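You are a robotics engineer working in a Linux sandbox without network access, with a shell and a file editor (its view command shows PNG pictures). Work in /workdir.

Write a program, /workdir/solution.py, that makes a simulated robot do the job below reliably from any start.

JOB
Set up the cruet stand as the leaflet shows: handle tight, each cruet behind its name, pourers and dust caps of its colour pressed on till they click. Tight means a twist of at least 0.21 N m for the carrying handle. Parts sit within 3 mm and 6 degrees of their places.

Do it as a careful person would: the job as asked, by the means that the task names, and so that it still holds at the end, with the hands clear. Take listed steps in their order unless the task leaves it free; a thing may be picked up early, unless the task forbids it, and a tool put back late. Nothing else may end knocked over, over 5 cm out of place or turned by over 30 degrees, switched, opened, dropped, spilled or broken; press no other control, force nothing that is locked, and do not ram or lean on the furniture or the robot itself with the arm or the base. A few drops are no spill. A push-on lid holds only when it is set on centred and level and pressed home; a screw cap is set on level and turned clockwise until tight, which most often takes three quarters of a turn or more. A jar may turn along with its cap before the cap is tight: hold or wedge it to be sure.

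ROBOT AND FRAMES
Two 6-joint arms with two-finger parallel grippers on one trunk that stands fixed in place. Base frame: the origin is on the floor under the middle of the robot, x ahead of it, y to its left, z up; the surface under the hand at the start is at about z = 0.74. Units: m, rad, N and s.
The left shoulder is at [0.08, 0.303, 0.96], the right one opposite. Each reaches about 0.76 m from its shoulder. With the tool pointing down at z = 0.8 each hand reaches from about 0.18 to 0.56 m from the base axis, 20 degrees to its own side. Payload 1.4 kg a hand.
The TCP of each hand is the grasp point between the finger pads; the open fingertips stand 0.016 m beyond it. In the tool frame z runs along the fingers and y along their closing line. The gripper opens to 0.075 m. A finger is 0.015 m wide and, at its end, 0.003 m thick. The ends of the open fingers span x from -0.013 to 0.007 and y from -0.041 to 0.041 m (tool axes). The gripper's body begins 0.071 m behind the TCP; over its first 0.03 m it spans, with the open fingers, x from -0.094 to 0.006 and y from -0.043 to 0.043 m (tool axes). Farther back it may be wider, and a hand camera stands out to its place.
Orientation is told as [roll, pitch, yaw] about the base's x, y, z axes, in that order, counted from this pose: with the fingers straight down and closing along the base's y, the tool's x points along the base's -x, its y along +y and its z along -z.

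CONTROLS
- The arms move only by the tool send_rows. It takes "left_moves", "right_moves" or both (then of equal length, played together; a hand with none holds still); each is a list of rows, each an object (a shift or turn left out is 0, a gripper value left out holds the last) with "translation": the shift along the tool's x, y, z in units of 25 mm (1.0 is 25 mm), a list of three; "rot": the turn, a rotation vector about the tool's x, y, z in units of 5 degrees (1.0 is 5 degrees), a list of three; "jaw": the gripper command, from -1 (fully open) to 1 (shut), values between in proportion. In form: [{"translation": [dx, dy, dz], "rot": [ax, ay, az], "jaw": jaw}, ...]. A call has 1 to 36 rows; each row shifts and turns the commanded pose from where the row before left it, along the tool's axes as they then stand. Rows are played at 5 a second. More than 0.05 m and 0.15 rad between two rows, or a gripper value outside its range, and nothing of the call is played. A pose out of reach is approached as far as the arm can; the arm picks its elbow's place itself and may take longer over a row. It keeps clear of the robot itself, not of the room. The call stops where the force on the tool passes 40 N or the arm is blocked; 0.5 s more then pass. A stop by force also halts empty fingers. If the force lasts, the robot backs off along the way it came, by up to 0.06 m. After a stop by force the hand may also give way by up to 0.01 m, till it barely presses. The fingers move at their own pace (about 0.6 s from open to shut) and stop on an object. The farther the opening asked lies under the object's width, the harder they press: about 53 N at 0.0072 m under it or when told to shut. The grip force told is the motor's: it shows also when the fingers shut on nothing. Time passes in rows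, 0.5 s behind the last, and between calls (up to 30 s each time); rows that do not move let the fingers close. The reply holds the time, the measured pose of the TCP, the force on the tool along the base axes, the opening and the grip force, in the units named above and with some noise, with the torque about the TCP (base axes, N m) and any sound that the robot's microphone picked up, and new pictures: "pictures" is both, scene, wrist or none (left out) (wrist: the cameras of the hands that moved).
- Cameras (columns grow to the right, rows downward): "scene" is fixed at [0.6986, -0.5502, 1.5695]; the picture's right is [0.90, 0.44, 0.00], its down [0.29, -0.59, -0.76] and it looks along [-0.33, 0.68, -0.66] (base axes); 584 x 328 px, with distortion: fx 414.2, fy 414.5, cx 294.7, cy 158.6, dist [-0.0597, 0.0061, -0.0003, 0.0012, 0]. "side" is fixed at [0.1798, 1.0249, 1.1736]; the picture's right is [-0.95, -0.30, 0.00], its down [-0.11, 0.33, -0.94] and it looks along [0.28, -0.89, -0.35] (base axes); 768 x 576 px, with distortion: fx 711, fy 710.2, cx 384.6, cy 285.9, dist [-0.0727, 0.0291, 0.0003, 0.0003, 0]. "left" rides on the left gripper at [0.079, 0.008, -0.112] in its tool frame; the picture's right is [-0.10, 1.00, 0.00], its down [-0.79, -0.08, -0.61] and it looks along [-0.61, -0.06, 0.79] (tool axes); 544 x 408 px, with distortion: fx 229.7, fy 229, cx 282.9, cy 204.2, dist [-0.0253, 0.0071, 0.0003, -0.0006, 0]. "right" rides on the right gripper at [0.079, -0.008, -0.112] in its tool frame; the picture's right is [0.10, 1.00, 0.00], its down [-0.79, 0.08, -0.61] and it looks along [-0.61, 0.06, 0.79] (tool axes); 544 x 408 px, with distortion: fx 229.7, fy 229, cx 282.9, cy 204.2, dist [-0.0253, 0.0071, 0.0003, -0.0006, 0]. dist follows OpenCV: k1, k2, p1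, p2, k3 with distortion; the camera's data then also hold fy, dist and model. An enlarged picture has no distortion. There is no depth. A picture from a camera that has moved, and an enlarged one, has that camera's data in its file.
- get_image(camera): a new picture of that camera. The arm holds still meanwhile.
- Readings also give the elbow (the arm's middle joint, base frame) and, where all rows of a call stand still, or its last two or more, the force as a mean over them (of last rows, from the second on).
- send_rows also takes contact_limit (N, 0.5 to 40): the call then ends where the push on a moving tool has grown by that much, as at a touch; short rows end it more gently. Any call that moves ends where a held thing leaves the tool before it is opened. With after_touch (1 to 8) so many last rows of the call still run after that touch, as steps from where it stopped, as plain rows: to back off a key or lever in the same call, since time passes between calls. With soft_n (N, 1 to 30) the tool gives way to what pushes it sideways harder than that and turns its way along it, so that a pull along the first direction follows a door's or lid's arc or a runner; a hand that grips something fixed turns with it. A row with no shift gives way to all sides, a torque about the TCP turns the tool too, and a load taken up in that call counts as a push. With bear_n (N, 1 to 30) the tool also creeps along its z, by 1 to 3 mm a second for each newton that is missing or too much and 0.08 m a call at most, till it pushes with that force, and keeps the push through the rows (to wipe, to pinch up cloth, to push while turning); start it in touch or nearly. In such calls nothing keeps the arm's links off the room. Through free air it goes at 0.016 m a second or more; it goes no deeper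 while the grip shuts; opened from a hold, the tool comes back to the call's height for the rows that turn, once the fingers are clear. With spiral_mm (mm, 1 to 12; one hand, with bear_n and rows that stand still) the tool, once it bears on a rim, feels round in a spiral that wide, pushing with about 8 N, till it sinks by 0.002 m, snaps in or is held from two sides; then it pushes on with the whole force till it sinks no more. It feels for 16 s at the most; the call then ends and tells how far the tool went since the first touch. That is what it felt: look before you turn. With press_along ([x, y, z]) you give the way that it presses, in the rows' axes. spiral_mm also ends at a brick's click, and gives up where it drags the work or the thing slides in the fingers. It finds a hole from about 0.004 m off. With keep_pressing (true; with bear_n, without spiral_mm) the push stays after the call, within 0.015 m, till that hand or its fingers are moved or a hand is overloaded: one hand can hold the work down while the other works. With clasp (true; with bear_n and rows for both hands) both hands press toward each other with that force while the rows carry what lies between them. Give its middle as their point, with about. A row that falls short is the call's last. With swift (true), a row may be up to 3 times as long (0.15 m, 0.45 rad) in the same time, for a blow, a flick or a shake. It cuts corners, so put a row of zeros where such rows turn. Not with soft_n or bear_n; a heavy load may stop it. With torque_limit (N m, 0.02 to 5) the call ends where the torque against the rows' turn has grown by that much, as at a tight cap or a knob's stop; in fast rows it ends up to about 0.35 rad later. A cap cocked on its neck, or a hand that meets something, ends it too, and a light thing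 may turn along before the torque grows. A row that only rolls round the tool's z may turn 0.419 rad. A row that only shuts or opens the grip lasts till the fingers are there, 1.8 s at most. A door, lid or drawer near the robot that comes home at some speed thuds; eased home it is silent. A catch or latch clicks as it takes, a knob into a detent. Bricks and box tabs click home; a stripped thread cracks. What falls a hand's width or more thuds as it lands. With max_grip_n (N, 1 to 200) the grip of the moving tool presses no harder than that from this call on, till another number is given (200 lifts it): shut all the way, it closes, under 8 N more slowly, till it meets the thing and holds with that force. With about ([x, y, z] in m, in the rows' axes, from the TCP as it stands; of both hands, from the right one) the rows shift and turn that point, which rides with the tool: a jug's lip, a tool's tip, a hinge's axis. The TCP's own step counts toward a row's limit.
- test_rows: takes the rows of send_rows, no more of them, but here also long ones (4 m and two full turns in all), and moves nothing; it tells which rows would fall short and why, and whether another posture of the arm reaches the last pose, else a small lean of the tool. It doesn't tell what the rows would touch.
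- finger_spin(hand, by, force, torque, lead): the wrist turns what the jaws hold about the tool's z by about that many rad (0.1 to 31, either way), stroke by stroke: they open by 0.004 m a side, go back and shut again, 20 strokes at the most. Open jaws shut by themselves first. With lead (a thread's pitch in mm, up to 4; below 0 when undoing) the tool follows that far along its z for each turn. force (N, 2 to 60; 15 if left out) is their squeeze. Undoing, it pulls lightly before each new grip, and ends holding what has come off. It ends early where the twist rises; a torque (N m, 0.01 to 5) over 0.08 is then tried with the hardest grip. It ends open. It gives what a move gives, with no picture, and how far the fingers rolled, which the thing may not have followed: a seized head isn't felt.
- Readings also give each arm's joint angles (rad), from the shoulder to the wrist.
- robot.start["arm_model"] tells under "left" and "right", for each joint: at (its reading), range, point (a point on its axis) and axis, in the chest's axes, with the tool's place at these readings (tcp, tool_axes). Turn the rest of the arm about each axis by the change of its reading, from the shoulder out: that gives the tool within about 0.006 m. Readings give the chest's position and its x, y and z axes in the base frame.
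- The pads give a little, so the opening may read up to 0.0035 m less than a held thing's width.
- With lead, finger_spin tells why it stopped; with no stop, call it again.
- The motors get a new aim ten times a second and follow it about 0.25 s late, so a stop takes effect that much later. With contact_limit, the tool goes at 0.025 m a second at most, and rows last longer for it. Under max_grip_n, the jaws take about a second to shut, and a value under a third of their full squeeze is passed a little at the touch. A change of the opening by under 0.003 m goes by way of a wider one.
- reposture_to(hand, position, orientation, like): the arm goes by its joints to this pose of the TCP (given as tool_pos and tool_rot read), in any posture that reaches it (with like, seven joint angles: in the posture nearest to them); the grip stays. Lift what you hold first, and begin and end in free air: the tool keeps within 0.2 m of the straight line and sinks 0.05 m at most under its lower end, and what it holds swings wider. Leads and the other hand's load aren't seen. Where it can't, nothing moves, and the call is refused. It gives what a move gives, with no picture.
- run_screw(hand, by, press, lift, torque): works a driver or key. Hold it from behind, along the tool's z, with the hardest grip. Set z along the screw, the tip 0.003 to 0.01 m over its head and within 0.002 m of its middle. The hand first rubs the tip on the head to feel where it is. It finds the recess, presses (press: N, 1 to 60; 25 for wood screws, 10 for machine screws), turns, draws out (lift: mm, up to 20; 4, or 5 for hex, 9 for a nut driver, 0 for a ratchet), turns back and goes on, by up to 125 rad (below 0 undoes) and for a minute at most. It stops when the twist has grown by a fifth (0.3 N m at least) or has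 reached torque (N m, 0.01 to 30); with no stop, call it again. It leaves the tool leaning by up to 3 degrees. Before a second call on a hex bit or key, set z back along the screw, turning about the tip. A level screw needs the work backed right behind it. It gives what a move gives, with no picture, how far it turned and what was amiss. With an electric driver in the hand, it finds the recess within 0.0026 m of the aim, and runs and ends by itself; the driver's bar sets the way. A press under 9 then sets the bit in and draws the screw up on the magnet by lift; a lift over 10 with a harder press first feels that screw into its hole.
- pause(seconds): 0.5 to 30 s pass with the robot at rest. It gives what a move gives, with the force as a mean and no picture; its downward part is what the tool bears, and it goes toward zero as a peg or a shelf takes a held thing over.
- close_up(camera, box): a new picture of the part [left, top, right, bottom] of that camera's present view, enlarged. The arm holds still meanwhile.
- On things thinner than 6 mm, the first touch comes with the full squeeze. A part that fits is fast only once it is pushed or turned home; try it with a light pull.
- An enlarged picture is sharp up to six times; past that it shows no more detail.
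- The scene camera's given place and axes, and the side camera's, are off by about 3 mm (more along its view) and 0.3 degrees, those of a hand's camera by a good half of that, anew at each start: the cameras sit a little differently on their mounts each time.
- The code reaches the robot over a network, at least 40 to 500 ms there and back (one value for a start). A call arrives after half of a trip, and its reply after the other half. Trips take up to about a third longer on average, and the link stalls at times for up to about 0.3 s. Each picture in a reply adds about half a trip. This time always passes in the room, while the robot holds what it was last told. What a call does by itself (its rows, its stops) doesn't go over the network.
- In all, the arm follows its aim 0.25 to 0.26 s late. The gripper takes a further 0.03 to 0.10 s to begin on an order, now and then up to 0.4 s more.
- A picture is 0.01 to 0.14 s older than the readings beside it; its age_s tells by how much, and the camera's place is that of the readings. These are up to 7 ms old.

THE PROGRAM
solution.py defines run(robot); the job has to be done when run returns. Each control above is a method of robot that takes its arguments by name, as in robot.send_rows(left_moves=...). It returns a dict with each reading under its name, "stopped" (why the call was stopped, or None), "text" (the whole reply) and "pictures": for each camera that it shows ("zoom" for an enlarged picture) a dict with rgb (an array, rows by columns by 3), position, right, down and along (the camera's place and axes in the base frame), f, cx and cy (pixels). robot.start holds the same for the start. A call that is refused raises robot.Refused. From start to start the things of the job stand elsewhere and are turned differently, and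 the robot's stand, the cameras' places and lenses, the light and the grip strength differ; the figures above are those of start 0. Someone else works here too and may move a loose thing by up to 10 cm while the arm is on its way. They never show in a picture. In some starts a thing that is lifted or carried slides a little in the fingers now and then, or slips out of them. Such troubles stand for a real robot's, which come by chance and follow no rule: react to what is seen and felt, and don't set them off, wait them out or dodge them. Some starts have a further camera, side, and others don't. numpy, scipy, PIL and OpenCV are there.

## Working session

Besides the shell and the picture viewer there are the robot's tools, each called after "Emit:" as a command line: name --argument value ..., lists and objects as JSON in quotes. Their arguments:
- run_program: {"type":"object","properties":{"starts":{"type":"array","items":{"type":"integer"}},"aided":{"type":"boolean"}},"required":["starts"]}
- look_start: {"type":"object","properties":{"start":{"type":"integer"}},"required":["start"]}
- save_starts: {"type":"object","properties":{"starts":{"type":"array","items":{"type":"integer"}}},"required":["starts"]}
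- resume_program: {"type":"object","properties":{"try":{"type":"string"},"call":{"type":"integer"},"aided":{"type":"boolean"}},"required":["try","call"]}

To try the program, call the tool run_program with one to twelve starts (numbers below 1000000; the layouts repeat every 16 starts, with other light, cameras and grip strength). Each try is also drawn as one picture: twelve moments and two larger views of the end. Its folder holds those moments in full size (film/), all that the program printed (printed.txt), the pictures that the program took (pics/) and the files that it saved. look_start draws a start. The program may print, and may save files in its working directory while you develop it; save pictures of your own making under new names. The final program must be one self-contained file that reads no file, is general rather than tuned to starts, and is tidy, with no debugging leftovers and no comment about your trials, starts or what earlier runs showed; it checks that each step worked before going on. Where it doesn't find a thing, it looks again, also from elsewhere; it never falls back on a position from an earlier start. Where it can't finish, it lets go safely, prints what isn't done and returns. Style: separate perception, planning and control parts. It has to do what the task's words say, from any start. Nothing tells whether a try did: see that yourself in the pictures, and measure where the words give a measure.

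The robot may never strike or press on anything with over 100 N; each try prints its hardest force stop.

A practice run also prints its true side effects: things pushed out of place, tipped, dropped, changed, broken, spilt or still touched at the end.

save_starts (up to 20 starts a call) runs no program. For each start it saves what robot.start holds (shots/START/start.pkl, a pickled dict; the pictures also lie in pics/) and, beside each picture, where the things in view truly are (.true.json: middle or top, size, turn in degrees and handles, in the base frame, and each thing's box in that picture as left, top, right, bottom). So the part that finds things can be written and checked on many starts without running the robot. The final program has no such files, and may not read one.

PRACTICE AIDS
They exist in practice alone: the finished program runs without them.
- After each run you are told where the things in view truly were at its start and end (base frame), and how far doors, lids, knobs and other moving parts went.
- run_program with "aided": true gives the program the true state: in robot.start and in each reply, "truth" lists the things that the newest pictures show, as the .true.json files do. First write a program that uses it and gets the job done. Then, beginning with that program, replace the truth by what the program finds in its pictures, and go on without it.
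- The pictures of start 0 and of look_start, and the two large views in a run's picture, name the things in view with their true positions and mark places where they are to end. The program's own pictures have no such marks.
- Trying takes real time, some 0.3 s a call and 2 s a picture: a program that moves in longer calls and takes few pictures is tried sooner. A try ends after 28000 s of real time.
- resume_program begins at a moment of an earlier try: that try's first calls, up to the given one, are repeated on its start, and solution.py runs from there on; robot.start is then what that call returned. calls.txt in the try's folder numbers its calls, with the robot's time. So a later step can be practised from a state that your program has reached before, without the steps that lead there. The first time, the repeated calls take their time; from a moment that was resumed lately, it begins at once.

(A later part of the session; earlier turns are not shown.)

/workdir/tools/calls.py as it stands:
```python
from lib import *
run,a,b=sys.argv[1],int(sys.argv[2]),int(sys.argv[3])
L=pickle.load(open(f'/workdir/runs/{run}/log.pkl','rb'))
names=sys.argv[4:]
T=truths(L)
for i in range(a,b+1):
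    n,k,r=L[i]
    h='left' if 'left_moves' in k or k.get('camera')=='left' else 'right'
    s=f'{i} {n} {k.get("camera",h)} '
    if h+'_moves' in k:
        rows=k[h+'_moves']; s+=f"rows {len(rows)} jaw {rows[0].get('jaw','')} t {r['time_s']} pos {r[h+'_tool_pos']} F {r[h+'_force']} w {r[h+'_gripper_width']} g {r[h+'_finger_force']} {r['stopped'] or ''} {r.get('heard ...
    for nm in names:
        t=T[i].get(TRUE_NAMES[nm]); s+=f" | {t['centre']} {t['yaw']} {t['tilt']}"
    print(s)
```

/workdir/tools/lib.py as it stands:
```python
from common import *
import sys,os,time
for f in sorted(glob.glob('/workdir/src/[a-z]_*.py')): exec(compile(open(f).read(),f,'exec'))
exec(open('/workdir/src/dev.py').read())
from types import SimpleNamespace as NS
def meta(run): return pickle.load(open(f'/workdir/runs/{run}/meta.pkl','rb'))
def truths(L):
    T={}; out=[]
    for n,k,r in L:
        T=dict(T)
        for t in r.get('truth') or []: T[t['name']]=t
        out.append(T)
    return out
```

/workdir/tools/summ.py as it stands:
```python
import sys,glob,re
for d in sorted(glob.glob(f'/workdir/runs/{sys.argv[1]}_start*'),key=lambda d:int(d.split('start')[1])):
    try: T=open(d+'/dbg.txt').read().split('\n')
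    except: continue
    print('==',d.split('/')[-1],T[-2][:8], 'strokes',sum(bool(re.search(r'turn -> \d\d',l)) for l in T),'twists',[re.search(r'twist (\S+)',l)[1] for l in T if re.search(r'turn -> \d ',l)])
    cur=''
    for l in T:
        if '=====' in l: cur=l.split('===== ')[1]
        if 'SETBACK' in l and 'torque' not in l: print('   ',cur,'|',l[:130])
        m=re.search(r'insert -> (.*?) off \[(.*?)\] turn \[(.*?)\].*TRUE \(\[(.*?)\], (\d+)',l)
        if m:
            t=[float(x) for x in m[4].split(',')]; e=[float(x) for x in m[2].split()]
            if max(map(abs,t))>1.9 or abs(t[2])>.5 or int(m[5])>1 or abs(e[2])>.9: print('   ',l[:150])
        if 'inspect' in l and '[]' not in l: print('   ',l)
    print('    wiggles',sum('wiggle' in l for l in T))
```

Emit:
run_program --starts '[0,3,5,6,8,9,10,11,13,14,15,18]' --aided true

```text
start 0: the program ran to its end; ended at 747 s after 455 calls; force stops 0; side effects: none; picture: runs/013_start0/film.png
truly, at the start (base frame, m): marble base middle [0.461, 0.498, 0.787], turned 145.0 degrees; walnut guard middle [0.45, 0.211, 0.746], turned -122.0 degrees; oil cruet middle [0.56, 0.168, 0.804], turned -105.0 degrees; vinegar cruet middle [0.463, 0.348, 0.804], turned -157.0 degrees; carrying handle middle [0.502, -0.039, 0.806], turned -124.0 degrees; green pourer middle [0.535, 0.011, 0.783], turned -124.0 degrees; green dust cap middle [0.381, -0.004, 0.751], turned -64.0 degrees; red pourer middle [0.568, 0.06, 0.783], turned -124.0 degrees; red dust cap middle [0.301, -0.086, 0.751], turned -112.0 degrees; long dark slat middle [0.325, -0.448, 0.749], turned -90.0 degrees; green name slat middle [0.38, -0.448, 0.749], turned -90.0 degrees; long dark slat middle [0.435,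 -0.448, 0.749], turned -90.0 degrees; long dark slat middle [0.49, -0.448, 0.749], turned -90.0 degrees; long pale slat middle [0.545, -0.448, 0.749], turned -90.0 degrees; floor board middle [0.325, -0.673, 0.747], turned -90.0 degrees; long dark slat middle [0.6, -0.448, 0.749], turned -90.0 degrees
truly, at the end (base frame, m): marble base middle [0.461, 0.498, 0.787], turned 145.0 degrees; walnut guard middle [0.456, 0.49, 0.816], turned 145.0 degrees; oil cruet middle [0.494, 0.464, 0.82], turned -73.0 degrees; vinegar cruet middle [0.417, 0.517, 0.82], turned 169.0 degrees; carrying handle middle [0.456, 0.49, 0.882], turned 4.0 degrees; green pourer middle [0.494, 0.464, 0.899], turned -30.0 degrees; green dust cap middle [0.494, 0.464, 0.927], turned -19.0 degrees; red pourer middle [0.417, 0.517, 0.899], turned -171.0 degrees; red dust cap middle [0.417, 0.517, 0.927], turned 123.0 degrees; long dark slat middle [0.325, -0.448, 0.749], turned -90.0 degrees; green name slat middle [0.38, -0.448, 0.749], turned -90.0 degrees; long dark slat middle [0.435, -0.448, 0.749], turned -90.0 degrees; long dark slat middle [0.49, -0.448, 0.749], turned -90.0 degrees; long pale slat middle [0.545, -0.448, 0.749], turned -90.0 degrees; peg block middle [0.532, 0.011, 0.754], turned -124.0 degrees
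The cruet stand is set up.

start 3: the program ran to its end; ended at 869 s after 489 calls; force stops 0; side effects: none; picture: runs/013_start3/film.png
truly, at the start (base frame, m): marble base middle [0.492, 0.035, 0.787], turned 84.0 degrees; walnut guard middle [0.367, 0.075, 0.746], turned 75.0 degrees; oil cruet middle [0.658, 0.215, 0.804], turned 160.0 degrees; vinegar cruet middle [0.567, 0.243, 0.804], turned -116.0 degrees; carrying handle middle [0.529, -0.28, 0.806], turned -101.0 degrees; green pourer middle [0.54, -0.221, 0.783], turned -101.0 degrees; green dust cap middle [0.432, -0.083, 0.751], turned -87.0 degrees; red pourer middle [0.55, -0.164, 0.783], turned -101.0 degrees; red dust cap middle [0.345, -0.215, 0.751], turned -130.0 degrees; peg block middle [0.539, -0.223, 0.754], turned -101.0 degrees; long dark slat middle [0.325, -0.548, 0.749], turned -90.0 degrees; green name slat middle [0.38, -0.548, 0.749], turned -90.0 degrees; long dark slat middle [0.435, -0.548, 0.749], turned -90.0 degrees; leaflet middle [0.717, -0.096, 0.873], turned -92.0 degrees; long dark slat middle [0.49, -0.548, 0.749], turned -90.0 degrees
truly, at the end (base frame, m): marble base middle [0.492, 0.035, 0.787], turned 83.0 degrees; walnut guard middle [0.483, 0.036, 0.816], turned 83.0 degrees; oil cruet middle [0.477, -0.011, 0.82], turned -168.0 degrees; vinegar cruet middle [0.487, 0.083, 0.82], turned 162.0 degrees; carrying handle middle [0.483, 0.036, 0.882], turned -38.0 degrees; green pourer middle [0.477, -0.011, 0.899], turned -17.0 degrees; green dust cap middle [0.477, -0.011, 0.927], turned -145.0 degrees; red pourer middle [0.487, 0.083, 0.899], turned -103.0 degrees; red dust cap middle [0.487, 0.083, 0.927], turned -142.0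 degrees; peg block middle [0.538, -0.223, 0.754], turned -100.0 degrees; long dark slat middle [0.325, -0.548, 0.749], turned -90.0 degrees; green name slat middle [0.38, -0.548, 0.749], turned -90.0 degrees; long dark slat middle [0.435, -0.548, 0.749], turned -90.0 degrees
The cruet stand is set up.

start 5: the program ran to its end; ended at 826 s after 608 calls; force stops 1, the hardest at 40 N; side effects: none; picture: runs/013_start5/film.png
truly, at the start (base frame, m): marble base middle [0.406, -0.073, 0.787], turned 91.0 degrees; walnut guard middle [0.42, 0.242, 0.746], turned -66.0 degrees; oil cruet middle [0.544, 0.213, 0.804], turned 168.0 degrees; vinegar cruet middle [0.538, 0.334, 0.804], turned 160.0 degrees; carrying handle middle [0.579, -0.288, 0.806], turned -80.0 degrees; green pourer middle [0.569, -0.229, 0.783], turned -80.0 degrees; green dust cap middle [0.482, -0.156, 0.751], turned 79.0 degrees; red pourer middle [0.559, -0.172, 0.783], turned -80.0 degrees; red dust cap middle [0.547, -0.078, 0.751], turned 128.0 degrees; peg block middle [0.569, -0.231, 0.754], turned -80.0 degrees; long dark slat middle [0.375, -0.548, 0.749], turned -90.0 degrees; green name slat middle [0.43, -0.548, 0.749], turned -90.0 degrees; long dark slat middle [0.485, -0.548, 0.749], turned -90.0 degrees; long dark slat middle [0.54, -0.548, 0.749], turned -90.0 degrees
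truly, at the end (base frame, m): marble base middle [0.405, -0.073, 0.787], turned 91.0 degrees; walnut guard middle [0.396, -0.072, 0.816], turned -89.0 degrees; oil cruet middle [0.397, -0.12, 0.82], turned -152.0 degrees; vinegar cruet middle [0.395, -0.026, 0.82], turned 74.0 degrees; carrying handle middle [0.396, -0.073, 0.882], turned 15.0 degrees; green pourer middle [0.397, -0.12, 0.899], turned 10.0 degrees; green dust cap middle [0.397, -0.12, 0.927], turned 50.0 degrees; red pourer middle [0.395, -0.026, 0.899], turned -29.0 degrees; red dust cap middle [0.395, -0.026, 0.927], turned 69.0 degrees; peg block middle [0.568, -0.231, 0.754], turned -80.0 degrees; long dark slat middle [0.375, -0.548, 0.749], turned -90.0 degrees; green name slat middle [0.43, -0.548, 0.749], turned -90.0 degrees
red pourer: something has been moved
red pourer: the red pourer is not where it was
red pourer: something has been moved
red pourer: the red pourer is not where it was
red pourer: the red pourer is not where it was
red pourer: stopped in row 1 (right hand): the force on the tool passed its limit at 40 N (the readings are from after the stop); the commanded pose is now the measured one
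red pourer: something has been moved
red pourer: the red pourer is not where it was
red pourer: something has been moved
The cruet stand is set up.

start 6: the program ran to its end; ended at 691 s after 426 calls; force stops 0; side effects: none; picture: runs/013_start6/film.png
truly, at the start (base frame, m): marble base middle [0.407, 0.118, 0.787], turned -84.0 degrees; walnut guard middle [0.275, 0.263, 0.746], turned -86.0 degrees; oil cruet middle [0.464, 0.301, 0.804], turned -49.0 degrees; vinegar cruet middle [0.402, 0.389, 0.804], turned -53.0 degrees; carrying handle middle [0.431, -0.182, 0.806], turned -108.0 degrees; green pourer middle [0.45, -0.125, 0.783], turned -108.0 degrees; green dust cap middle [0.264, -0.051, 0.751], turned -60.0 degrees; red pourer middle [0.467, -0.07, 0.783], turned -108.0 degrees; red dust cap middle [0.233, 0.001, 0.751], turned -67.0 degrees; peg block middle [0.449, -0.127, 0.754], turned -108.0 degrees; leaflet middle [0.619, 0.13, 0.873], turned -90.0 degrees
truly, at the end (base frame, m): marble base middle [0.407, 0.118, 0.787], turned -84.0 degrees; walnut guard middle [0.416, 0.119, 0.816], turned -84.0 degrees; oil cruet middle [0.41, 0.166, 0.82], turned -140.0 degrees; vinegar cruet middle [0.42, 0.072, 0.82], turned -107.0 degrees; carrying handle middle [0.416, 0.119, 0.882], turned -27.0 degrees; green pourer middle [0.41, 0.166, 0.899], turned -131.0 degrees; green dust cap middle [0.41, 0.166, 0.927], turned 107.0 degrees; red pourer middle [0.42, 0.072, 0.899], turned -22.0 degrees; red dust cap middle [0.42, 0.072, 0.927], turned -51.0 degrees; peg block middle [0.448, -0.127, 0.754], turned -108.0 degrees; green name slat middle [0.28, -0.448, 0.749], turned -90.0 degrees; long dark slat middle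 [0.335, -0.448, 0.749], turned -90.0 degrees; long dark slat middle [0.225, -0.448, 0.749], turned -90.0 degrees; long dark slat middle [0.39, -0.448, 0.749], turned -90.0 degrees; long pale slat middle [0.445, -0.448, 0.749], turned -90.0 degrees; leaflet middle [0.619, 0.13, 0.873], turned -90.0 degrees
The cruet stand is set up.

start 8: the program ran to its end; ended at 701 s after 404 calls; force stops 0; side effects: none; picture: runs/013_start8/film.png
truly, at the start (base frame, m): marble base middle [0.299, 0.046, 0.787], turned -82.0 degrees; walnut guard middle [0.286, 0.307, 0.746], turned -69.0 degrees; oil cruet middle [0.439, 0.262, 0.804], turned -167.0 degrees; vinegar cruet middle [0.512, 0.377, 0.804], turned -122.0 degrees; carrying handle middle [0.44, -0.114, 0.806], turned -91.0 degrees; green pourer middle [0.441, -0.054, 0.783], turned -91.0 degrees; green dust cap middle [0.33, -0.089, 0.751], turned -168.0 degrees; red pourer middle [0.442, 0.004, 0.783], turned -91.0 degrees; red dust cap middle [0.291, -0.149, 0.751], turned 104.0 degrees; peg block middle [0.441, -0.056, 0.754], turned -91.0 degrees; long dark slat middle [0.335, -0.498, 0.749], turned -90.0 degrees; long dark slat middle [0.39, -0.498, 0.749], turned -90.0 degrees; leaflet middle [0.6, 0.07, 0.873], turned -93.0 degrees; green name slat middle [0.28, -0.498, 0.749], turned -90.0 degrees; long pale slat middle [0.445, -0.498, 0.749], turned -90.0 degrees; long dark slat middle [0.225, -0.498, 0.749], turned -90.0 degrees
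truly, at the end (base frame, m): marble base middle [0.299, 0.046, 0.787], turned -82.0 degrees; walnut guard middle [0.308, 0.048, 0.816], turned -82.0 degrees; oil cruet middle [0.302, 0.093, 0.82], turned 111.0 degrees; vinegar cruet middle [0.314, 0.001, 0.82], turned 124.0 degrees; carrying handle middle [0.308, 0.047, 0.882], turned -12.0 degrees; green pourer middle [0.302, 0.093, 0.899], turned -173.0 degrees; green dust cap middle [0.302, 0.093, 0.927], turned -151.0 degrees; red pourer middle [0.314, 0.001, 0.899], turned -26.0 degrees; red dust cap middle [0.314, 0.001, 0.927], turned -111.0 degrees; peg block middle [0.439, -0.055, 0.754], turned -92.0 degrees; green name slat middle [0.28, -0.498, 0.749], turned -90.0 degrees; long dark slat middle [0.335, -0.498, 0.749], turned -90.0 degrees; long dark slat middle [0.225, -0.498, 0.749], turned -90.0 degrees; leaflet middle [0.6, 0.07, 0.873], turned -93.0 degrees; long dark slat middle [0.39, -0.498, 0.749], turned -90.0 degrees; long pale slat middle [0.445, -0.498, 0.749], turned -90.0 degrees
The cruet stand is set up.

start 9: the program ran to its end; ended at 593 s after 360 calls; force stops 0; side effects: cruet vinegar broken; picture: runs/013_start9/film.png
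truly, at the start (base frame, m): marble base middle [0.441, 0.074, 0.787], turned 120.0 degrees; walnut guard middle [0.299, 0.177, 0.746], turned 80.0 degrees; oil cruet middle [0.413, 0.256, 0.804], turned -18.0 degrees; vinegar cruet middle [0.402, 0.401, 0.804], turned -148.0 degrees; carrying handle middle [0.455, -0.212, 0.806], turned -85.0 degrees; green pourer middle [0.45, -0.152, 0.783], turned -85.0 degrees; green dust cap middle [0.337, -0.068, 0.751], turned -100.0 degrees; red pourer middle [0.445, -0.095, 0.783], turned -85.0 degrees; red dust cap middle [0.233, -0.058, 0.751], turned -29.0 degrees; peg block middle [0.45, -0.154, 0.754], turned -85.0 degrees; long dark slat middle [0.275, -0.498, 0.749], turned -90.0 degrees; green name slat middle [0.33, -0.498, 0.749], turned -90.0 degrees; long dark slat middle [0.385, -0.498, 0.749], turned -90.0 degrees; leaflet middle [0.66, 0.149, 0.873], turned -95.0 degrees; long dark slat middle [0.44, -0.498, 0.749], turned -90.0 degrees
truly, at the end (base frame, m): marble base middle [0.44, 0.073, 0.787], turned 120.0 degrees; walnut guard middle [0.433, 0.069, 0.816], turned 119.0 degrees; oil cruet middle [0.456, 0.028, 0.82], turned 42.0 degrees; vinegar cruet middle [-2.441, -9.788, -60.0], turned 100.0 degrees; carrying handle middle [0.433, 0.069, 0.882], turned -3.0 degrees; green pourer middle [0.449, -0.152, 0.783], turned -85.0 degrees; green dust cap middle [0.337, -0.068, 0.751], turned -100.0 degrees; red pourer middle [0.444, -0.095, 0.783], turned -85.0 degrees; red dust cap middle [0.233, -0.058, 0.751], turned -29.0 degrees; peg block middle [0.45, -0.154, 0.754], turned -85.0 degrees; long dark slat middle [0.275, -0.498, 0.749], turned -90.0 degrees; green name slat middle [0.33,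 -0.498, 0.749], turned -90.0 degrees; long dark slat middle [0.385, -0.498, 0.749], turned -90.0 degrees; long dark slat middle [0.44, -0.498, 0.749], turned -90.0 degrees; leaflet middle [0.66, 0.149, 0.873], turned -95.0 degrees; long pale slat middle [0.495, -0.498, 0.749], turned -90.0 degrees
red cruet: stopped in row 11 (left hand): the held thing left the tool; the commanded pose is now the measured one
Not done: red cruet, green pourer, red pourer, green cap, red cap.

start 10: the program ran to its end; ended at 749 s after 531 calls; force stops 0; side effects: none; picture: runs/013_start10/film.png
truly, at the start (base frame, m): marble base middle [0.462, 0.058, 0.787], turned 131.0 degrees; walnut guard middle [0.297, 0.221, 0.746], turned -89.0 degrees; oil cruet middle [0.424, 0.249, 0.804], turned -30.0 degrees; vinegar cruet middle [0.548, 0.351, 0.804], turned 78.0 degrees; carrying handle middle [0.441, -0.233, 0.806], turned -89.0 degrees; green pourer middle [0.439, -0.173, 0.783], turned -89.0 degrees; green dust cap middle [0.298, -0.045, 0.751], turned -43.0 degrees; red pourer middle [0.438, -0.115, 0.783], turned -89.0 degrees; red dust cap middle [0.497, -0.136, 0.751], turned -1.0 degrees; long dark slat middle [0.275, -0.498, 0.749], turned -90.0 degrees; green name slat middle [0.33, -0.498, 0.749], turned -90.0 degrees; long dark slat middle [0.385, -0.498, 0.749], turned -90.0 degrees; long dark slat middle [0.44, -0.498, 0.749], turned -90.0 degrees; long pale slat middle [0.495, -0.498, 0.749], turned -90.0 degrees; floor board middle [0.275, -0.723, 0.747], turned -90.0 degrees; floor board middle [0.337, -0.723, 0.747], turned -90.0 degrees
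truly, at the end (base frame, m): marble base middle [0.463, 0.058, 0.787], turned 131.0 degrees; walnut guard middle [0.456, 0.053, 0.816], turned -49.0 degrees; oil cruet middle [0.487, 0.018, 0.82], turned 31.0 degrees; vinegar cruet middle [0.425, 0.088, 0.82], turned 38.0 degrees; carrying handle middle [0.456, 0.052, 0.882], turned -17.0 degrees; green pourer middle [0.487, 0.018, 0.899], turned 12.0 degrees; green dust cap middle [0.487, 0.018, 0.927], turned 29.0 degrees; red pourer middle [0.425, 0.088, 0.899], turned -89.0 degrees; red dust cap middle [0.425, 0.088, 0.927], turned -51.0 degrees; peg block middle [0.437, -0.174, 0.754], turned -88.0 degrees; long dark slat middle [0.275, -0.498, 0.749], turned -90.0 degrees; green name slat middle [0.33, -0.498, 0.749], turned -90.0 degrees; long dark slat middle [0.385, -0.498, 0.749], turned -90.0 degrees; long dark slat middle [0.44, -0.498, 0.749], turned -90.0 degrees; long pale slat middle [0.495, -0.498, 0.749], turned -90.0 degrees; leaflet middle [0.679, 0.088, 0.873], turned -90.0 degrees
red cap: the red cap is not where it was
red cap: something has been moved
The cruet stand is set up.

start 11: the program ran to its end; ended at 718 s after 493 calls; force stops 0; side effects: none; picture: runs/013_start11/film.png
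truly, at the start (base frame, m): marble base middle [0.468, 0.048, 0.787], turned 91.0 degrees; walnut guard middle [0.285, 0.141, 0.746], turned -67.0 degrees; oil cruet middle [0.377, 0.278, 0.804], turned -112.0 degrees; vinegar cruet middle [0.305, 0.415, 0.804], turned -133.0 degrees; carrying handle middle [0.454, -0.244, 0.806], turned -86.0 degrees; green pourer middle [0.449, -0.185, 0.783], turned -86.0 degrees; green dust cap middle [0.305, -0.069, 0.751], turned -125.0 degrees; red pourer middle [0.445, -0.127, 0.783], turned -86.0 degrees; red dust cap middle [0.369, -0.024, 0.751], turned -139.0 degrees; peg block middle [0.449, -0.187, 0.754], turned -86.0 degrees; leaflet middle [0.662, -0.018, 0.873], turned -93.0 degrees; green name slat middle [0.33, -0.498, 0.749], turned -90.0 degrees; long dark slat middle [0.275, -0.498, 0.749], turned -90.0 degrees; long dark slat middle [0.385, -0.498, 0.749], turned -90.0 degrees
truly, at the end (base frame, m): marble base middle [0.467, 0.049, 0.787], turned 90.0 degrees; walnut guard middle [0.458, 0.048, 0.816], turned -90.0 degrees; oil cruet middle [0.458, 0.001, 0.82], turned -100.0 degrees; vinegar cruet middle [0.457, 0.095, 0.82], turned 67.0 degrees; carrying handle middle [0.458, 0.049, 0.882], turned -14.0 degrees; green pourer middle [0.458, 0.001, 0.899], turned 8.0 degrees; green dust cap middle [0.458, 0.001, 0.927], turned -20.0 degrees; red pourer middle [0.457, 0.095, 0.899], turned -95.0 degrees; red dust cap middle [0.457, 0.095, 0.927], turned -15.0 degrees; peg block middle [0.448, -0.186, 0.754], turned -85.0 degrees; long dark slat middle [0.275, -0.498, 0.749], turned -90.0 degrees; green name slat middle [0.33, -0.498, 0.749], turned -90.0 degrees; long dark slat middle [0.385,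 -0.498, 0.749], turned -90.0 degrees; long dark slat middle [0.44, -0.498, 0.749], turned -90.0 degrees; long pale slat middle [0.495, -0.498, 0.749], turned -90.0 degrees
The cruet stand is set up.

start 13: the program ran to its end; ended at 708 s after 491 calls; force stops 0; side effects: none; picture: runs/013_start13/film.png
truly, at the start (base frame, m): marble base middle [0.458, 0.136, 0.787], turned -88.0 degrees; walnut guard middle [0.359, 0.101, 0.746], turned -92.0 degrees; oil cruet middle [0.437, 0.324, 0.804], turned 25.0 degrees; vinegar cruet middle [0.371, 0.408, 0.804], turned -179.0 degrees; carrying handle middle [0.519, -0.167, 0.806], turned -78.0 degrees; green pourer middle [0.507, -0.108, 0.783], turned -78.0 degrees; green dust cap middle [0.395, -0.039, 0.751], turned -15.0 degrees; red pourer middle [0.494, -0.052, 0.783], turned -78.0 degrees; red dust cap middle [0.313, -0.108, 0.751], turned -115.0 degrees; long dark slat middle [0.275, -0.448, 0.749], turned -90.0 degrees; green name slat middle [0.33, -0.448, 0.749], turned -90.0 degrees; long dark slat middle [0.385, -0.448, 0.749], turned -90.0 degrees; long dark slat middle [0.44, -0.448, 0.749], turned -90.0 degrees; long pale slat middle [0.495, -0.448, 0.749], turned -90.0 degrees; floor board middle [0.275, -0.673, 0.747], turned -90.0 degrees; floor board middle [0.337, -0.673, 0.747], turned -90.0 degrees
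truly, at the end (base frame, m): marble base middle [0.458, 0.136, 0.787], turned -88.0 degrees; walnut guard middle [0.468, 0.137, 0.816], turned -88.0 degrees; oil cruet middle [0.466, 0.183, 0.82], turned -59.0 degrees; vinegar cruet middle [0.469, 0.09, 0.82], turned 115.0 degrees; carrying handle middle [0.467, 0.137, 0.882], turned 14.0 degrees; green pourer middle [0.466, 0.183, 0.899], turned -63.0 degrees; green dust cap middle [0.466, 0.183, 0.927], turned 9.0 degrees; red pourer middle [0.469, 0.09, 0.899], turned 14.0 degrees; red dust cap middle [0.469, 0.09, 0.927], turned -143.0 degrees; long dark slat middle [0.275, -0.448, 0.749], turned -90.0 degrees; green name slat middle [0.33, -0.448, 0.749], turned -90.0 degrees; long dark slat middle [0.385, -0.448, 0.749], turned -90.0 degrees; peg block middle [0.506, -0.111, 0.754], turned -78.0 degrees; long dark slat middle [0.44, -0.448, 0.749], turned -90.0 degrees; long pale slat middle [0.495, -0.448, 0.749], turned -90.0 degrees; leaflet middle [0.672, 0.131, 0.873], turned -92.0 degrees
handle: something has been moved
red cruet: the red cruet does not show in the hand
red cruet: stopped in row 2 (left hand): the held thing left the tool; the commanded pose is now the measured one
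red pourer: something has been moved
The cruet stand is set up.

start 14: the program ran to its end; ended at 768 s after 520 calls; force stops 0; side effects: none; picture: runs/013_start14/film.png
truly, at the start (base frame, m): marble base middle [0.54, 0.034, 0.787], turned 92.0 degrees; walnut guard middle [0.322, -0.115, 0.746], turned -135.0 degrees; oil cruet middle [0.706, 0.101, 0.804], turned -151.0 degrees; vinegar cruet middle [0.748, 0.227, 0.804], turned -21.0 degrees; carrying handle middle [0.392, -0.248, 0.806], turned -132.0 degrees; green pourer middle [0.432, -0.204, 0.783], turned -132.0 degrees; green dust cap middle [0.359, 0.006, 0.751], turned -119.0 degrees; red pourer middle [0.471, -0.16, 0.783], turned -132.0 degrees; red dust cap middle [0.408, -0.131, 0.751], turned -121.0 degrees; leaflet middle [0.331, -0.643, 0.873], turned -135.0 degrees; long pale slat middle [0.21, -0.49, 0.749], turned -135.0 degrees; long dark slat middle [0.249, -0.529, 0.749], turned -135.0 degrees; long dark slat middle [0.171, -0.451, 0.749], turned -135.0 degrees; long dark slat middle [0.132, -0.412, 0.749], turned -135.0 degrees; green name slat middle [0.093, -0.373, 0.749], turned -135.0 degrees; long dark slat middle [0.054, -0.334, 0.749], turned -135.0 degrees
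truly, at the end (base frame, m): marble base middle [0.54, 0.034, 0.787], turned 92.0 degrees; walnut guard middle [0.531, 0.033, 0.816], turned -88.0 degrees; oil cruet middle [0.533, -0.014, 0.82], turned -89.0 degrees; vinegar cruet middle [0.529, 0.081, 0.82], turned -98.0 degrees; carrying handle middle [0.531, 0.034, 0.882], turned -47.0 degrees; green pourer middle [0.533, -0.014, 0.899], turned -79.0 degrees; green dust cap middle [0.533, -0.014, 0.927], turned -116.0 degrees; red pourer middle [0.529, 0.081, 0.899], turned -119.0 degrees; red dust cap middle [0.529, 0.081, 0.927], turned -167.0 degrees; peg block middle [0.429, -0.204, 0.754], turned -131.0 degrees; green name slat middle [0.093, -0.373, 0.749], turned -135.0 degrees; long dark slat middle [0.132, -0.412, 0.749], turned -135.0 degrees; long dark slat middle [0.054, -0.334, 0.749], turned -135.0 degrees; long dark slat middle [0.171, -0.451, 0.749], turned -135.0 degrees; long pale slat middle [0.21, -0.49, 0.749], turned -135.0 degrees; long dark slat middle [0.249, -0.529, 0.749], turned -135.0 degrees
red pourer: something has been moved
red pourer: something has been moved
red cap: something has been moved
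The cruet stand is set up.

start 15: the program ran to its end; ended at 567 s after 360 calls; force stops 1, the hardest at 40 N; side effects: cruet vinegar is still touched; picture: runs/013_start15/film.png
truly, at the start (base frame, m): marble base middle [0.512, 0.073, 0.787], turned 159.0 degrees; walnut guard middle [0.349, 0.009, 0.746], turned -91.0 degrees; oil cruet middle [0.512, 0.241, 0.804], turned -61.0 degrees; vinegar cruet middle [0.504, 0.312, 0.804], turned -94.0 degrees; carrying handle middle [0.539, -0.241, 0.806], turned -110.0 degrees; green pourer middle [0.559, -0.184, 0.783], turned -110.0 degrees; green dust cap middle [0.56, -0.029, 0.751], turned -128.0 degrees; red pourer middle [0.578, -0.129, 0.783], turned -110.0 degrees; red dust cap middle [0.472, -0.192, 0.751], turned -118.0 degrees; peg block middle [0.558, -0.186, 0.754], turned -110.0 degrees; long dark slat middle [0.375, -0.498, 0.749], turned -90.0 degrees; green name slat middle [0.43, -0.498, 0.749], turned -90.0 degrees
truly, at the end (base frame, m): marble base middle [0.512, 0.072, 0.787], turned 160.0 degrees; walnut guard middle [0.508, 0.064, 0.816], turned -21.0 degrees; oil cruet middle [0.553, 0.047, 0.82], turned -25.0 degrees; vinegar cruet middle [0.466, 0.08, 0.827], turned -118.0 degrees; carrying handle middle [0.509, 0.064, 0.882], turned -38.0 degrees; green pourer middle [0.558, -0.184, 0.783], turned -110.0 degrees; green dust cap middle [0.56, -0.029, 0.751], turned -128.0 degrees; red pourer middle [0.578, -0.13, 0.783], turned -110.0 degrees; red dust cap middle [0.472, -0.192, 0.751], turned -118.0 degrees; peg block middle [0.557, -0.186, 0.754], turned -110.0 degrees; leaflet middle [0.764, 0.019, 0.873], turned -88.0 degrees; long dark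 slat middle [0.375, -0.498, 0.749], turned -90.0 degrees; green name slat middle [0.43, -0.498, 0.749], turned -90.0 degrees; long dark slat middle [0.485, -0.498, 0.749], turned -90.0 degrees; long dark slat middle [0.54, -0.498, 0.749], turned -90.0 degrees
red cruet: stopped in row 16 (left hand): the force on the tool passed its limit at 40 N (the readings are from after the stop); the commanded pose is now the measured one
red cruet: the left hand has no free way
red cruet: the left hand has no free way
red cruet: the left hand has no free way
red cruet: the left hand has no free way
red cruet: the left hand has no free way
red cruet: the left hand has no free way
red cruet: the left hand has no free way
Stopped: the left hand has no free way.
Not done: red cruet, green pourer, red pourer, green cap, red cap.

start 18: the program ran to its end; ended at 783 s after 519 calls; force stops 0; side effects: none; picture: runs/013_start18/film.png
truly, at the start (base frame, m): marble base middle [0.4, 0.064, 0.787], turned -90.0 degrees; walnut guard middle [0.28, 0.22, 0.746], turned -173.0 degrees; oil cruet middle [0.478, 0.227, 0.804], turned -35.0 degrees; vinegar cruet middle [0.289, 0.3, 0.804], turned 173.0 degrees; carrying handle middle [0.451, -0.207, 0.806], turned -93.0 degrees; green pourer middle [0.455, -0.148, 0.783], turned -93.0 degrees; green dust cap middle [0.306, 0.008, 0.751], turned -60.0 degrees; red pourer middle [0.458, -0.09, 0.783], turned -93.0 degrees; red dust cap middle [0.303, -0.106, 0.751], turned -87.0 degrees; peg block middle [0.454, -0.15, 0.754], turned -93.0 degrees; leaflet middle [0.643, 0.117, 0.873], turned -93.0 degrees; long dark slat middle [0.275, -0.498, 0.749], turned -90.0 degrees; green name slat middle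 [0.33, -0.498, 0.749], turned -90.0 degrees; long dark slat middle [0.385, -0.498, 0.749], turned -90.0 degrees; long dark slat middle [0.44, -0.498, 0.749], turned -90.0 degrees
truly, at the end (base frame, m): marble base middle [0.4, 0.064, 0.787], turned -91.0 degrees; walnut guard middle [0.408, 0.065, 0.816], turned 89.0 degrees; oil cruet middle [0.409, 0.111, 0.82], turned -126.0 degrees; vinegar cruet middle [0.407, 0.017, 0.82], turned 163.0 degrees; carrying handle middle [0.409, 0.064, 0.882], turned -14.0 degrees; green pourer middle [0.409, 0.111, 0.899], turned -135.0 degrees; green dust cap middle [0.409, 0.111, 0.927], turned 60.0 degrees; red pourer middle [0.407, 0.017, 0.899], turned -5.0 degrees; red dust cap middle [0.407, 0.017, 0.927], turned -78.0 degrees; peg block middle [0.453, -0.148, 0.754], turned -93.0 degrees; long dark slat middle [0.275, -0.498, 0.749], turned -90.0 degrees; green name slat middle [0.33, -0.498, 0.749], turned -90.0 degrees; long dark slat middle [0.385, -0.498, 0.749], turned -90.0 degrees; long dark slat middle [0.44, -0.498, 0.749], turned -90.0 degrees; leaflet middle [0.643, 0.117, 0.873], turned -93.0 degrees; long pale slat middle [0.495, -0.498, 0.749], turned -90.0 degrees
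green pourer: something has been moved
red cap: the red cap is not on its seat
The cruet stand is set up.
```

```bash
cd /workdir; python tools/summ.py 013; cd tools; n=$(grep "SETBACK stopped in row 11" ../runs/013_start9/dbg.txt | tail -1 | sed 's/\[\([0-9]*\)\].*/\1/'); python calls.py 013_start9 $((n-9)) $((n+1)) 'red cruet' | cut -c1-260
```

```text
== 013_start0 [455] in strokes 13 twists ['0.33', '0.39', '0.46']
    [249] insert -> green cruet off [-0.1  0.8  0.4] turn [ 0.  0. -0.] fast False TRUE ([-0.3, -0.6, -1.2], 0, -71.0) 
    [286] insert -> red cruet off [-0.3  0.8  0.1] turn [ 0.   0.3 -0. ] fast False TRUE ([-0.3, -0.5, -1.2], 0, 170.0) 
    [334] insert -> green pourer off [ 0.  -0.  -1.1] turn [-0.1  0.2  0. ] fast True TRUE ([0.1, 0.7, 0.0], 0, -30.0) snap
    wiggles 0
== 013_start3 [489] in strokes 17 twists ['0.44', '0.24', '0.52']
    [279] insert -> green cruet off [-0.6  1.1  0.4] turn [-0.  -0.1  0. ] fast False TRUE ([-1.2, -0.5, -1.2], 0, -167.0) 
    [322] insert -> red cruet off [-0.3  0.2  0. ] turn [ 0.6 -0.1  0. ] fast False TRUE ([-0.7, 0.2, -1.2], 0, 162.0) 
    wiggles 2
== 013_start5 [608] in strokes 10 twists ['0.02', '0.12', '0.07', '0.41', '0.51']
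    [219] insert -> green cruet off [-0.6 -0.2  0.8] turn [ 1.4 -0.2 -0. ] fast False TRUE ([0.3, 0.2, -1.2], 0, -152.0) 
    [265] insert -> red cruet off [-0.9  0.6  0.4] turn [ 0.6 -0.2  0. ] fast False TRUE ([-0.1, 0.2, -1.2], 0, 73.0) 
    red pourer | [309] SETBACK something has been moved
    red pourer | [330] SETBACK the red pourer is not where it was
    red pourer | [347] SETBACK something has been moved
    red pourer | [364] SETBACK the red pourer is not where it was
    red pourer | [386] SETBACK the red pourer is not where it was
    red pourer | [402] SETBACK stopped in row 1 (right hand): the force on the tool passed its limit at 40 N (the readings are from after the stop)
    red pourer | [410] SETBACK something has been moved
    red pourer | [431] SETBACK the red pourer is not where it was
    [450] inspect -> ['red pourer', 'green cap', 'red cap']
    red pourer | [453] SETBACK something has been moved
    wiggles 1
== 013_start6 [426] in strokes 12 twists ['0.36', '0.52']
    [212] insert -> green cruet off [0.2 0.9 0.2] turn [0.6 0.1 0. ] fast False TRUE ([0.9, 0.3, -1.2], 0, -132.0) 
    [252] insert -> red cruet off [-0.4 -0.4  0.3] turn [0.4 0.1 0. ] fast False TRUE ([-1.0, 0.8, -1.2], 0, -107.0) 
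    wiggles 0
== 013_start8 [404] in strokes 10 twists ['0.35', '0.49']
    [194] insert -> green cruet off [ 1.3 -0.2  0. ] turn [ 0.6 -0.2  0. ] fast False TRUE ([0.5, -0.8, -1.2], 0, 111.0) 
    [248] insert -> red cruet off [-0.  -0.3  0.2] turn [ 0.2 -0.  -0. ] fast False TRUE ([-0.6, 0.3, -1.2], 0, 124.0) 
    wiggles 0
== 013_start9 [360] in strokes 15 twists ['0.38', '0.23', '0.41', '0.50']
    [250] insert -> green cruet off [-0.5 -1.2  0. ] turn [-0.1  0.3  0. ] fast False TRUE ([0.4, 0.3, -1.2], 0, 42.0) 
    red cruet | [265] SETBACK stopped in row 11 (left hand): the held thing left the tool; the commanded pose is now the measured one
    [314] inspect -> ['red cruet', 'green pourer', 'red pourer', 'green cap', 'red cap']
    [360] inspect -> ['red cruet', 'green pourer', 'red pourer', 'green cap', 'red cap']
    wiggles 0
== 013_start10 [531] in strokes 17 twists ['0.37', '0.45', '0.37', '0.48']
    [293] insert -> green cruet off [-0.4 -1.   0.1] turn [-0.1 -0.1 -0. ] fast False TRUE ([0.0, 1.4, -1.2], 0, 30.0) 
    [332] insert -> red cruet off [-0.1  0.4  0.3] turn [-0.1  0.1 -0. ] fast False TRUE ([-0.3, -0.5, -1.2], 0, 38.0) 
    red cap | [459] SETBACK the red cap is not where it was
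    red cap | [475] SETBACK something has been moved
    wiggles 3
== 013_start11 [493] in strokes 19 twists ['0.42', '0.64']
    [299] insert -> green cruet off [-1.   0.4  0.1] turn [0.1 0.2 0. ] fast False TRUE ([-0.9, -1.0, -1.2], 0, -103.0) 
    [337] insert -> red cruet off [-0.2 -0.1  0.1] turn [ 0.7 -0.1 -0. ] fast False TRUE ([0.1, 0.0, -1.2], 0, 68.0) 
    wiggles 1
== 013_start13 [491] in strokes 12 twists ['0.41', '0.45']
    handle | [77] SETBACK something has been moved
    [246] insert -> green cruet off [ 0.2 -0.7 -0.3] turn [0.6 0.  0. ] fast False TRUE ([-1.5, 0.7, -1.2], 0, -62.0) 
    red cruet | [261] SETBACK the red cruet does not show in the hand
    red cruet | [262] SETBACK stopped in row 2 (left hand): the held thing left the tool; the commanded pose is now the measured one
    [319] insert -> red cruet off [-0.2 -0.8  0.3] turn [ 0.1 -0.2  0. ] fast False TRUE ([0.3, 0.7, -1.2], 0, 119.0) 
    red pourer | [359] SETBACK something has been moved
    wiggles 3
== 013_start14 [520] in strokes 15 twists ['0.07', '0.09', '0.09', '0.23', '0.26', '0.56']
    [258] insert -> green cruet off [-0.6 -0.8  0.3] turn [ 0.1  0.2 -0. ] fast False TRUE ([0.5, -0.7, -1.2], 0, -89.0) 
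    [298] insert -> red cruet off [ 1.5  0.4 -0.5] turn [ 0.2 -0.1  0. ] fast False TRUE ([-1.3, 0.3, -1.2], 0, -97.0) 
    red pourer | [348] SETBACK something has been moved
    red pourer | [365] SETBACK something has been moved
    red cap | [462] SETBACK something has been moved
    wiggles 1
== 013_start15 [360] SE strokes 19 twists ['0.07', '0.10', '0.05', '0.08', '0.12', '0.12', '0.09', '0.09', '0.20', '0.19', '0.24', '0.56']
    [296] insert -> green cruet off [-0.8  0.1  0.5] turn [-0.1 -0.1  0. ] fast False TRUE ([-0.1, -0.4, -1.2], 0, -25.0) 
    red cruet | [327] SETBACK stopped in row 16 (left hand): the force on the tool passed its limit at 40 N (the readings are from after the stop)
    red cruet | [332] SETBACK the left hand has no free way
    red cruet | [337] SETBACK the left hand has no free way
    red cruet | [338] SETBACK the left hand has no free way
    red cruet | [343] SETBACK the left hand has no free way
    red cruet | [348] SETBACK the left hand has no free way
    red cruet | [349] SETBACK the left hand has no free way
    red cruet | [354] SETBACK the left hand has no free way
    red cruet | [360] SETBACK the left hand has no free way
    wiggles 0
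== 013_start18 [519] in strokes 15 twists ['0.39', '0.42', '0.46']
    [267] insert -> green cruet off [0.5 0.8 0.2] turn [ 0.6 -0.1  0. ] fast False TRUE ([0.1, 0.2, -1.2], 0, -125.0) 
    [308] insert -> red cruet off [-0.9 -0.1  0.1] turn [-0.1 -0.   0. ] fast False TRUE ([-0.3, 1.2, -1.2], 0, 163.0) 
    green pourer | [313] SETBACK something has been moved
    red cap | [483] SETBACK the red cap is not on its seat
    wiggles 2
256 close_up left  | [0.402, 0.401, 0.804] -148.0 0
257 send_rows left rows 3 jaw  t 445.8 pos [0.393, 0.4025, 0.8819] F [-2.5, 0.0, 1.0] w 0.0435 g 0.1   | [0.402, 0.401, 0.804] -148.0 0
258 send_rows left rows 1 jaw  t 446.6 pos [0.3934, 0.3997, 0.8785] F [-2.6, -1.1, -1.0] w 0.0435 g 0.1   | [0.402, 0.401, 0.804] -148.0 0
259 close_up left  | [0.402, 0.401, 0.804] -148.0 0
260 send_rows left rows 2 jaw  t 447.9 pos [0.3973, 0.4008, 0.867] F [0.1, 1.7, 1.7] w 0.0435 g 0.0   | [0.402, 0.401, 0.804] -148.0 0
261 send_rows left rows 1 jaw  t 448.7 pos [0.3965, 0.4002, 0.8633] F [-2.5, -0.1, -0.1] w 0.0435 g 0.0   | [0.402, 0.401, 0.804] -148.0 0
262 send_rows left rows 1 jaw 1.0 t 449.9 pos [0.3974, 0.4004, 0.8636] F [-1.2, -0.4, -0.7] w 0.0242 g 51.1   | [0.402, 0.401, 0.804] -148.0 0
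263 send_rows left rows 5 jaw  t 451.5 pos [0.3988, 0.4016, 0.8849] F [2.3, 0.7, -2.5] w 0.0233 g 51.3   | [0.401, 0.4, 0.805] -155.0 1
264 close_up left  | [0.401, 0.4, 0.805] -155.0 1
265 send_rows left rows 11 jaw  t 455.1 pos [0.3963, 0.1949, 0.9942] F [2.5, -0.1, -0.3] w 0.0 g 36.8 stopped in row 11 (left hand): the held thing left the tool; the commanded pose is now the measured one  | [0.302, 0.186, 0.762] -33.0 90
266 send_rows left rows 2 jaw  t 456.1 pos [0.3972, 0.1931, 0.995] F [0.5, -0.4, -0.9] w 0.0 g 37.6   | [0.13, 0.283, 0.39] 97.0 134
```

```bash
cd /workdir/tools; grep "^\[26[0-9]\]" ../runs/013_start9/dbg.txt | cut -c1-200; echo; python calls.py 013_start13 257 264 'red cruet' | cut -c1-260;  grep "^\[2[67][0-9]\]" ../runs/013_start13/dbg.txt | cut -c1-200 | head -22; echo; python calls.py 013_start15 312 331 'red cruet' | cut -c1-260; grep "^\[3[12][0-9]\]" ../runs/013_start15/dbg.txt | cut -c1-200 | tail -14
```

```text
[264]    fit left red cruet 0.40 [0. 0. 0.]
[264]    fit left red cruet 0.97 [ -5.   -1.7 -20. ]
[264] pick -> w 0.0233
[265] SETBACK stopped in row 11 (left hand): the held thing left the tool; the commanded pose is now the measured one
[265] recover False

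257 send_rows left rows 2 jaw  t 428.0 pos [0.3742, 0.4116, 0.8691] F [-0.1, 1.0, 1.1] w 0.043 g 0.1   | [0.371, 0.408, 0.804] -179.0 0
258 send_rows left rows 1 jaw  t 428.7 pos [0.3741, 0.4099, 0.8672] F [-2.7, -0.6, 0.1] w 0.043 g 0.1   | [0.371, 0.408, 0.804] -179.0 0
259 send_rows left rows 1 jaw  t 429.5 pos [0.375, 0.4125, 0.8677] F [-2.8, -2.0, 0.1] w 0.043 g 0.0   | [0.371, 0.408, 0.804] -179.0 0
260 send_rows left rows 1 jaw 1.0 t 430.4 pos [0.3755, 0.4129, 0.8681] F [-1.1, -0.7, 0.4] w 0.0241 g 56.1   | [0.372, 0.408, 0.804] -179.0 1
261 send_rows left rows 5 jaw  t 432.0 pos [0.3759, 0.4118, 0.89] F [-0.1, -0.3, -2.0] w 0.0 g 29.2   | [0.372, 0.407, 0.804] 176.0 0
262 send_rows left rows 2 jaw  t 433.1 pos [0.3758, 0.4124, 0.8902] F [-1.0, -1.0, -0.1] w 0.0 g 42.7 stopped in row 2 (left hand): the held thing left the tool; the commanded pose is now the measured one  | [0.372, 0.407, 0.804] 176.0 0
263 send_rows left rows 2 jaw  t 434.0 pos [0.3768, 0.4107, 0.8905] F [-0.8, 1.0, -0.3] w 0.0 g 43.2   | [0.372, 0.407, 0.804] 176.0 0
264 send_rows left rows 2 jaw  t 435.0 pos [0.378, 0.4112, 0.8903] F [0.3, 0.0, -0.1] w 0.0 g 42.7   | [0.372, 0.407, 0.804] 176.0 0
[261] SETBACK the red cruet does not show in the hand
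[261] recover False
[262] SETBACK stopped in row 2 (left hand): the held thing left the tool; the commanded pose is now the measured one
[262] recover False
[270] notice_moves -> ['red cruet']
[274] choose red cruet ['side', 'left'] [([0.369, 0.413, 0.74], 0), ([0.374, 0.396, 0.762], 90), ([0.364, 0.43, 0.762], 90)]
[276]    fit side red cruet 0.97 [ 3.  -3.1  0.1]
[276]    fit left red cruet 0.98 [-3.5  2.5 -0.1]
[276]    fit side red cruet 0.18 [0. 0. 0.]
[276]    fit left red cruet 0.17 [0. 0. 0.]
[276]    fit side red cruet 0.21 [0. 0. 0.]
[276]    fit left red cruet 0.10 [0. 0. 0.]
[276] find_again -> red cruet  [0.37 0.41 0.74] lean 0 err [-1.1  4.1  0. ]
[276] pick red cruet left tilt 0.30

312 send_rows left rows 5 jaw  t 490.1 pos [0.4982, 0.3123, 0.8855] F [0.0, 0.0, -2.7] w 0.0244 g 52.3   | [0.504, 0.311, 0.821] -94.0 1
313 close_up left  | [0.504, 0.311, 0.821] -94.0 1
314 send_rows left rows 4 jaw  t 491.9 pos [0.4971, 0.3121, 0.9957] F [-3.2, -1.1, -3.8] w 0.0244 g 52.0   | [0.503, 0.311, 0.932] -94.0 1
315 send_rows left rows 10 jaw  t 494.5 pos [0.4601, 0.0787, 0.9683] F [-2.6, 0.9, -2.3] w 0.0244 g 51.4   | [0.466, 0.081, 0.904] -114.0 0
316 send_rows right rows 15 jaw  t 498.5 pos [0.3465, -0.1396, 0.9272] F [-2.5, 1.0, 0.3] w 0.037 g 0.1   | [0.466, 0.08, 0.904] -114.0 1
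317 close_up left  | [0.466, 0.08, 0.904] -114.0 1
318 close_up right  | [0.466, 0.08, 0.904] -114.0 1
319 send_rows left rows 2 jaw  t 500.4 pos [0.4611, 0.0776, 0.9566] F [-1.4, 1.1, -2.1] w 0.0244 g 51.9   | [0.465, 0.081, 0.892] -114.0 2
320 send_rows left rows 1 jaw  t 501.2 pos [0.46, 0.0778, 0.9542] F [5.6, -3.7, 0.2] w 0.0244 g 51.5   | [0.465, 0.081, 0.889] -114.0 0
321 close_up left  | [0.465, 0.081, 0.889] -114.0 0
322 close_up right  | [0.465, 0.081, 0.889] -114.0 0
323 send_rows left rows 1 jaw  t 503.1 pos [0.4592, 0.0768, 0.9526] F [1.0, 0.6, 0.3] w 0.0244 g 52.1   | [0.465, 0.08, 0.888] -114.0 0
324 send_rows left rows 1 jaw  t 503.9 pos [0.4574, 0.0776, 0.9509] F [2.4, -1.0, -1.3] w 0.0244 g 51.7   | [0.463, 0.081, 0.886] -114.0 1
325 send_rows left rows 1 jaw  t 504.7 pos [0.4585, 0.0774, 0.9537] F [-0.4, 0.7, -2.2] w 0.0244 g 51.8   | [0.464, 0.08, 0.888] -114.0 0
326 send_rows left rows 3 jaw  t 505.9 pos [0.461, 0.0758, 0.9458] F [-3.8, 2.3, -2.1] w 0.0244 g 52.0   | [0.465, 0.079, 0.881] -114.0 1
327 send_rows left rows 16 jaw  t 509.9 pos [0.4689, 0.0737, 0.8899] F [-0.8, 0.3, 0.6] w 0.0244 g 51.5 stopped in row 16 (left hand): the force on the tool passed its limit at 40 N (the readings are from after the stop); the commanded pose is now the measured
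328 send_rows left rows 2 jaw  t 511.0 pos [0.4692, 0.0736, 0.8908] F [4.4, -1.5, -0.3] w 0.0241 g 52.1   | [0.466, 0.08, 0.826] -118.0 10
329 get_image scene  | [0.466, 0.08, 0.826] -118.0 10
330 get_image side  | [0.466, 0.08, 0.826] -118.0 10
331 get_image left  | [0.466, 0.08, 0.826] -118.0 10
[313]    fit left red cruet 0.93 [0.9 1.2 1.2]
[313] pick -> w 0.0244
[317]    fit left red cruet 0.95 [ 0.1 -0.  -0.1] base 0.97 [ 1. -0. -0.] guard 0.86 [ 0.9 -0.  -0.1]
[318]    fit right red cruet 0.84 [ 0.7 -1.1 -1. ] base -1.00 [ 0.7 -1.5 -1.4] guard 0.71 [ 0.8 -1.4 -1.5]
[318] bring_over -> red cruet off [-1.2 -0.1 84.1] turn [ 0.4 -0.2  0. ] fast False TRUE ([1.3, 0.5, 82.8], 1, -114.0) 
[321]    fit left red cruet 0.94 [ 0.1 -0.1 -0.1] base 0.99 [ 0.3 -0.3  0.7] guard 0.80 [ 0.2 -0.2  0.8]
[322]    fit right red cruet 0.90 [ 0.1  0.1 -0.1] base -1.00 [ 0.2  0.1 -0. ] guard 0.73 [ 0.1  0.1 -0.1]
[326] enter -> red cruet off [-0.4 -0.2 60.6] turn [-0.6 -0.9  0. ] fast False TRUE ([0.3, -0.5, 59.8], 1, -114.0) 
[327] SETBACK stopped in row 16 (left hand): the force on the tool passed its limit at 40 N (the readings are from after the stop); the commanded pose is now the measured one
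[327] recover False
```

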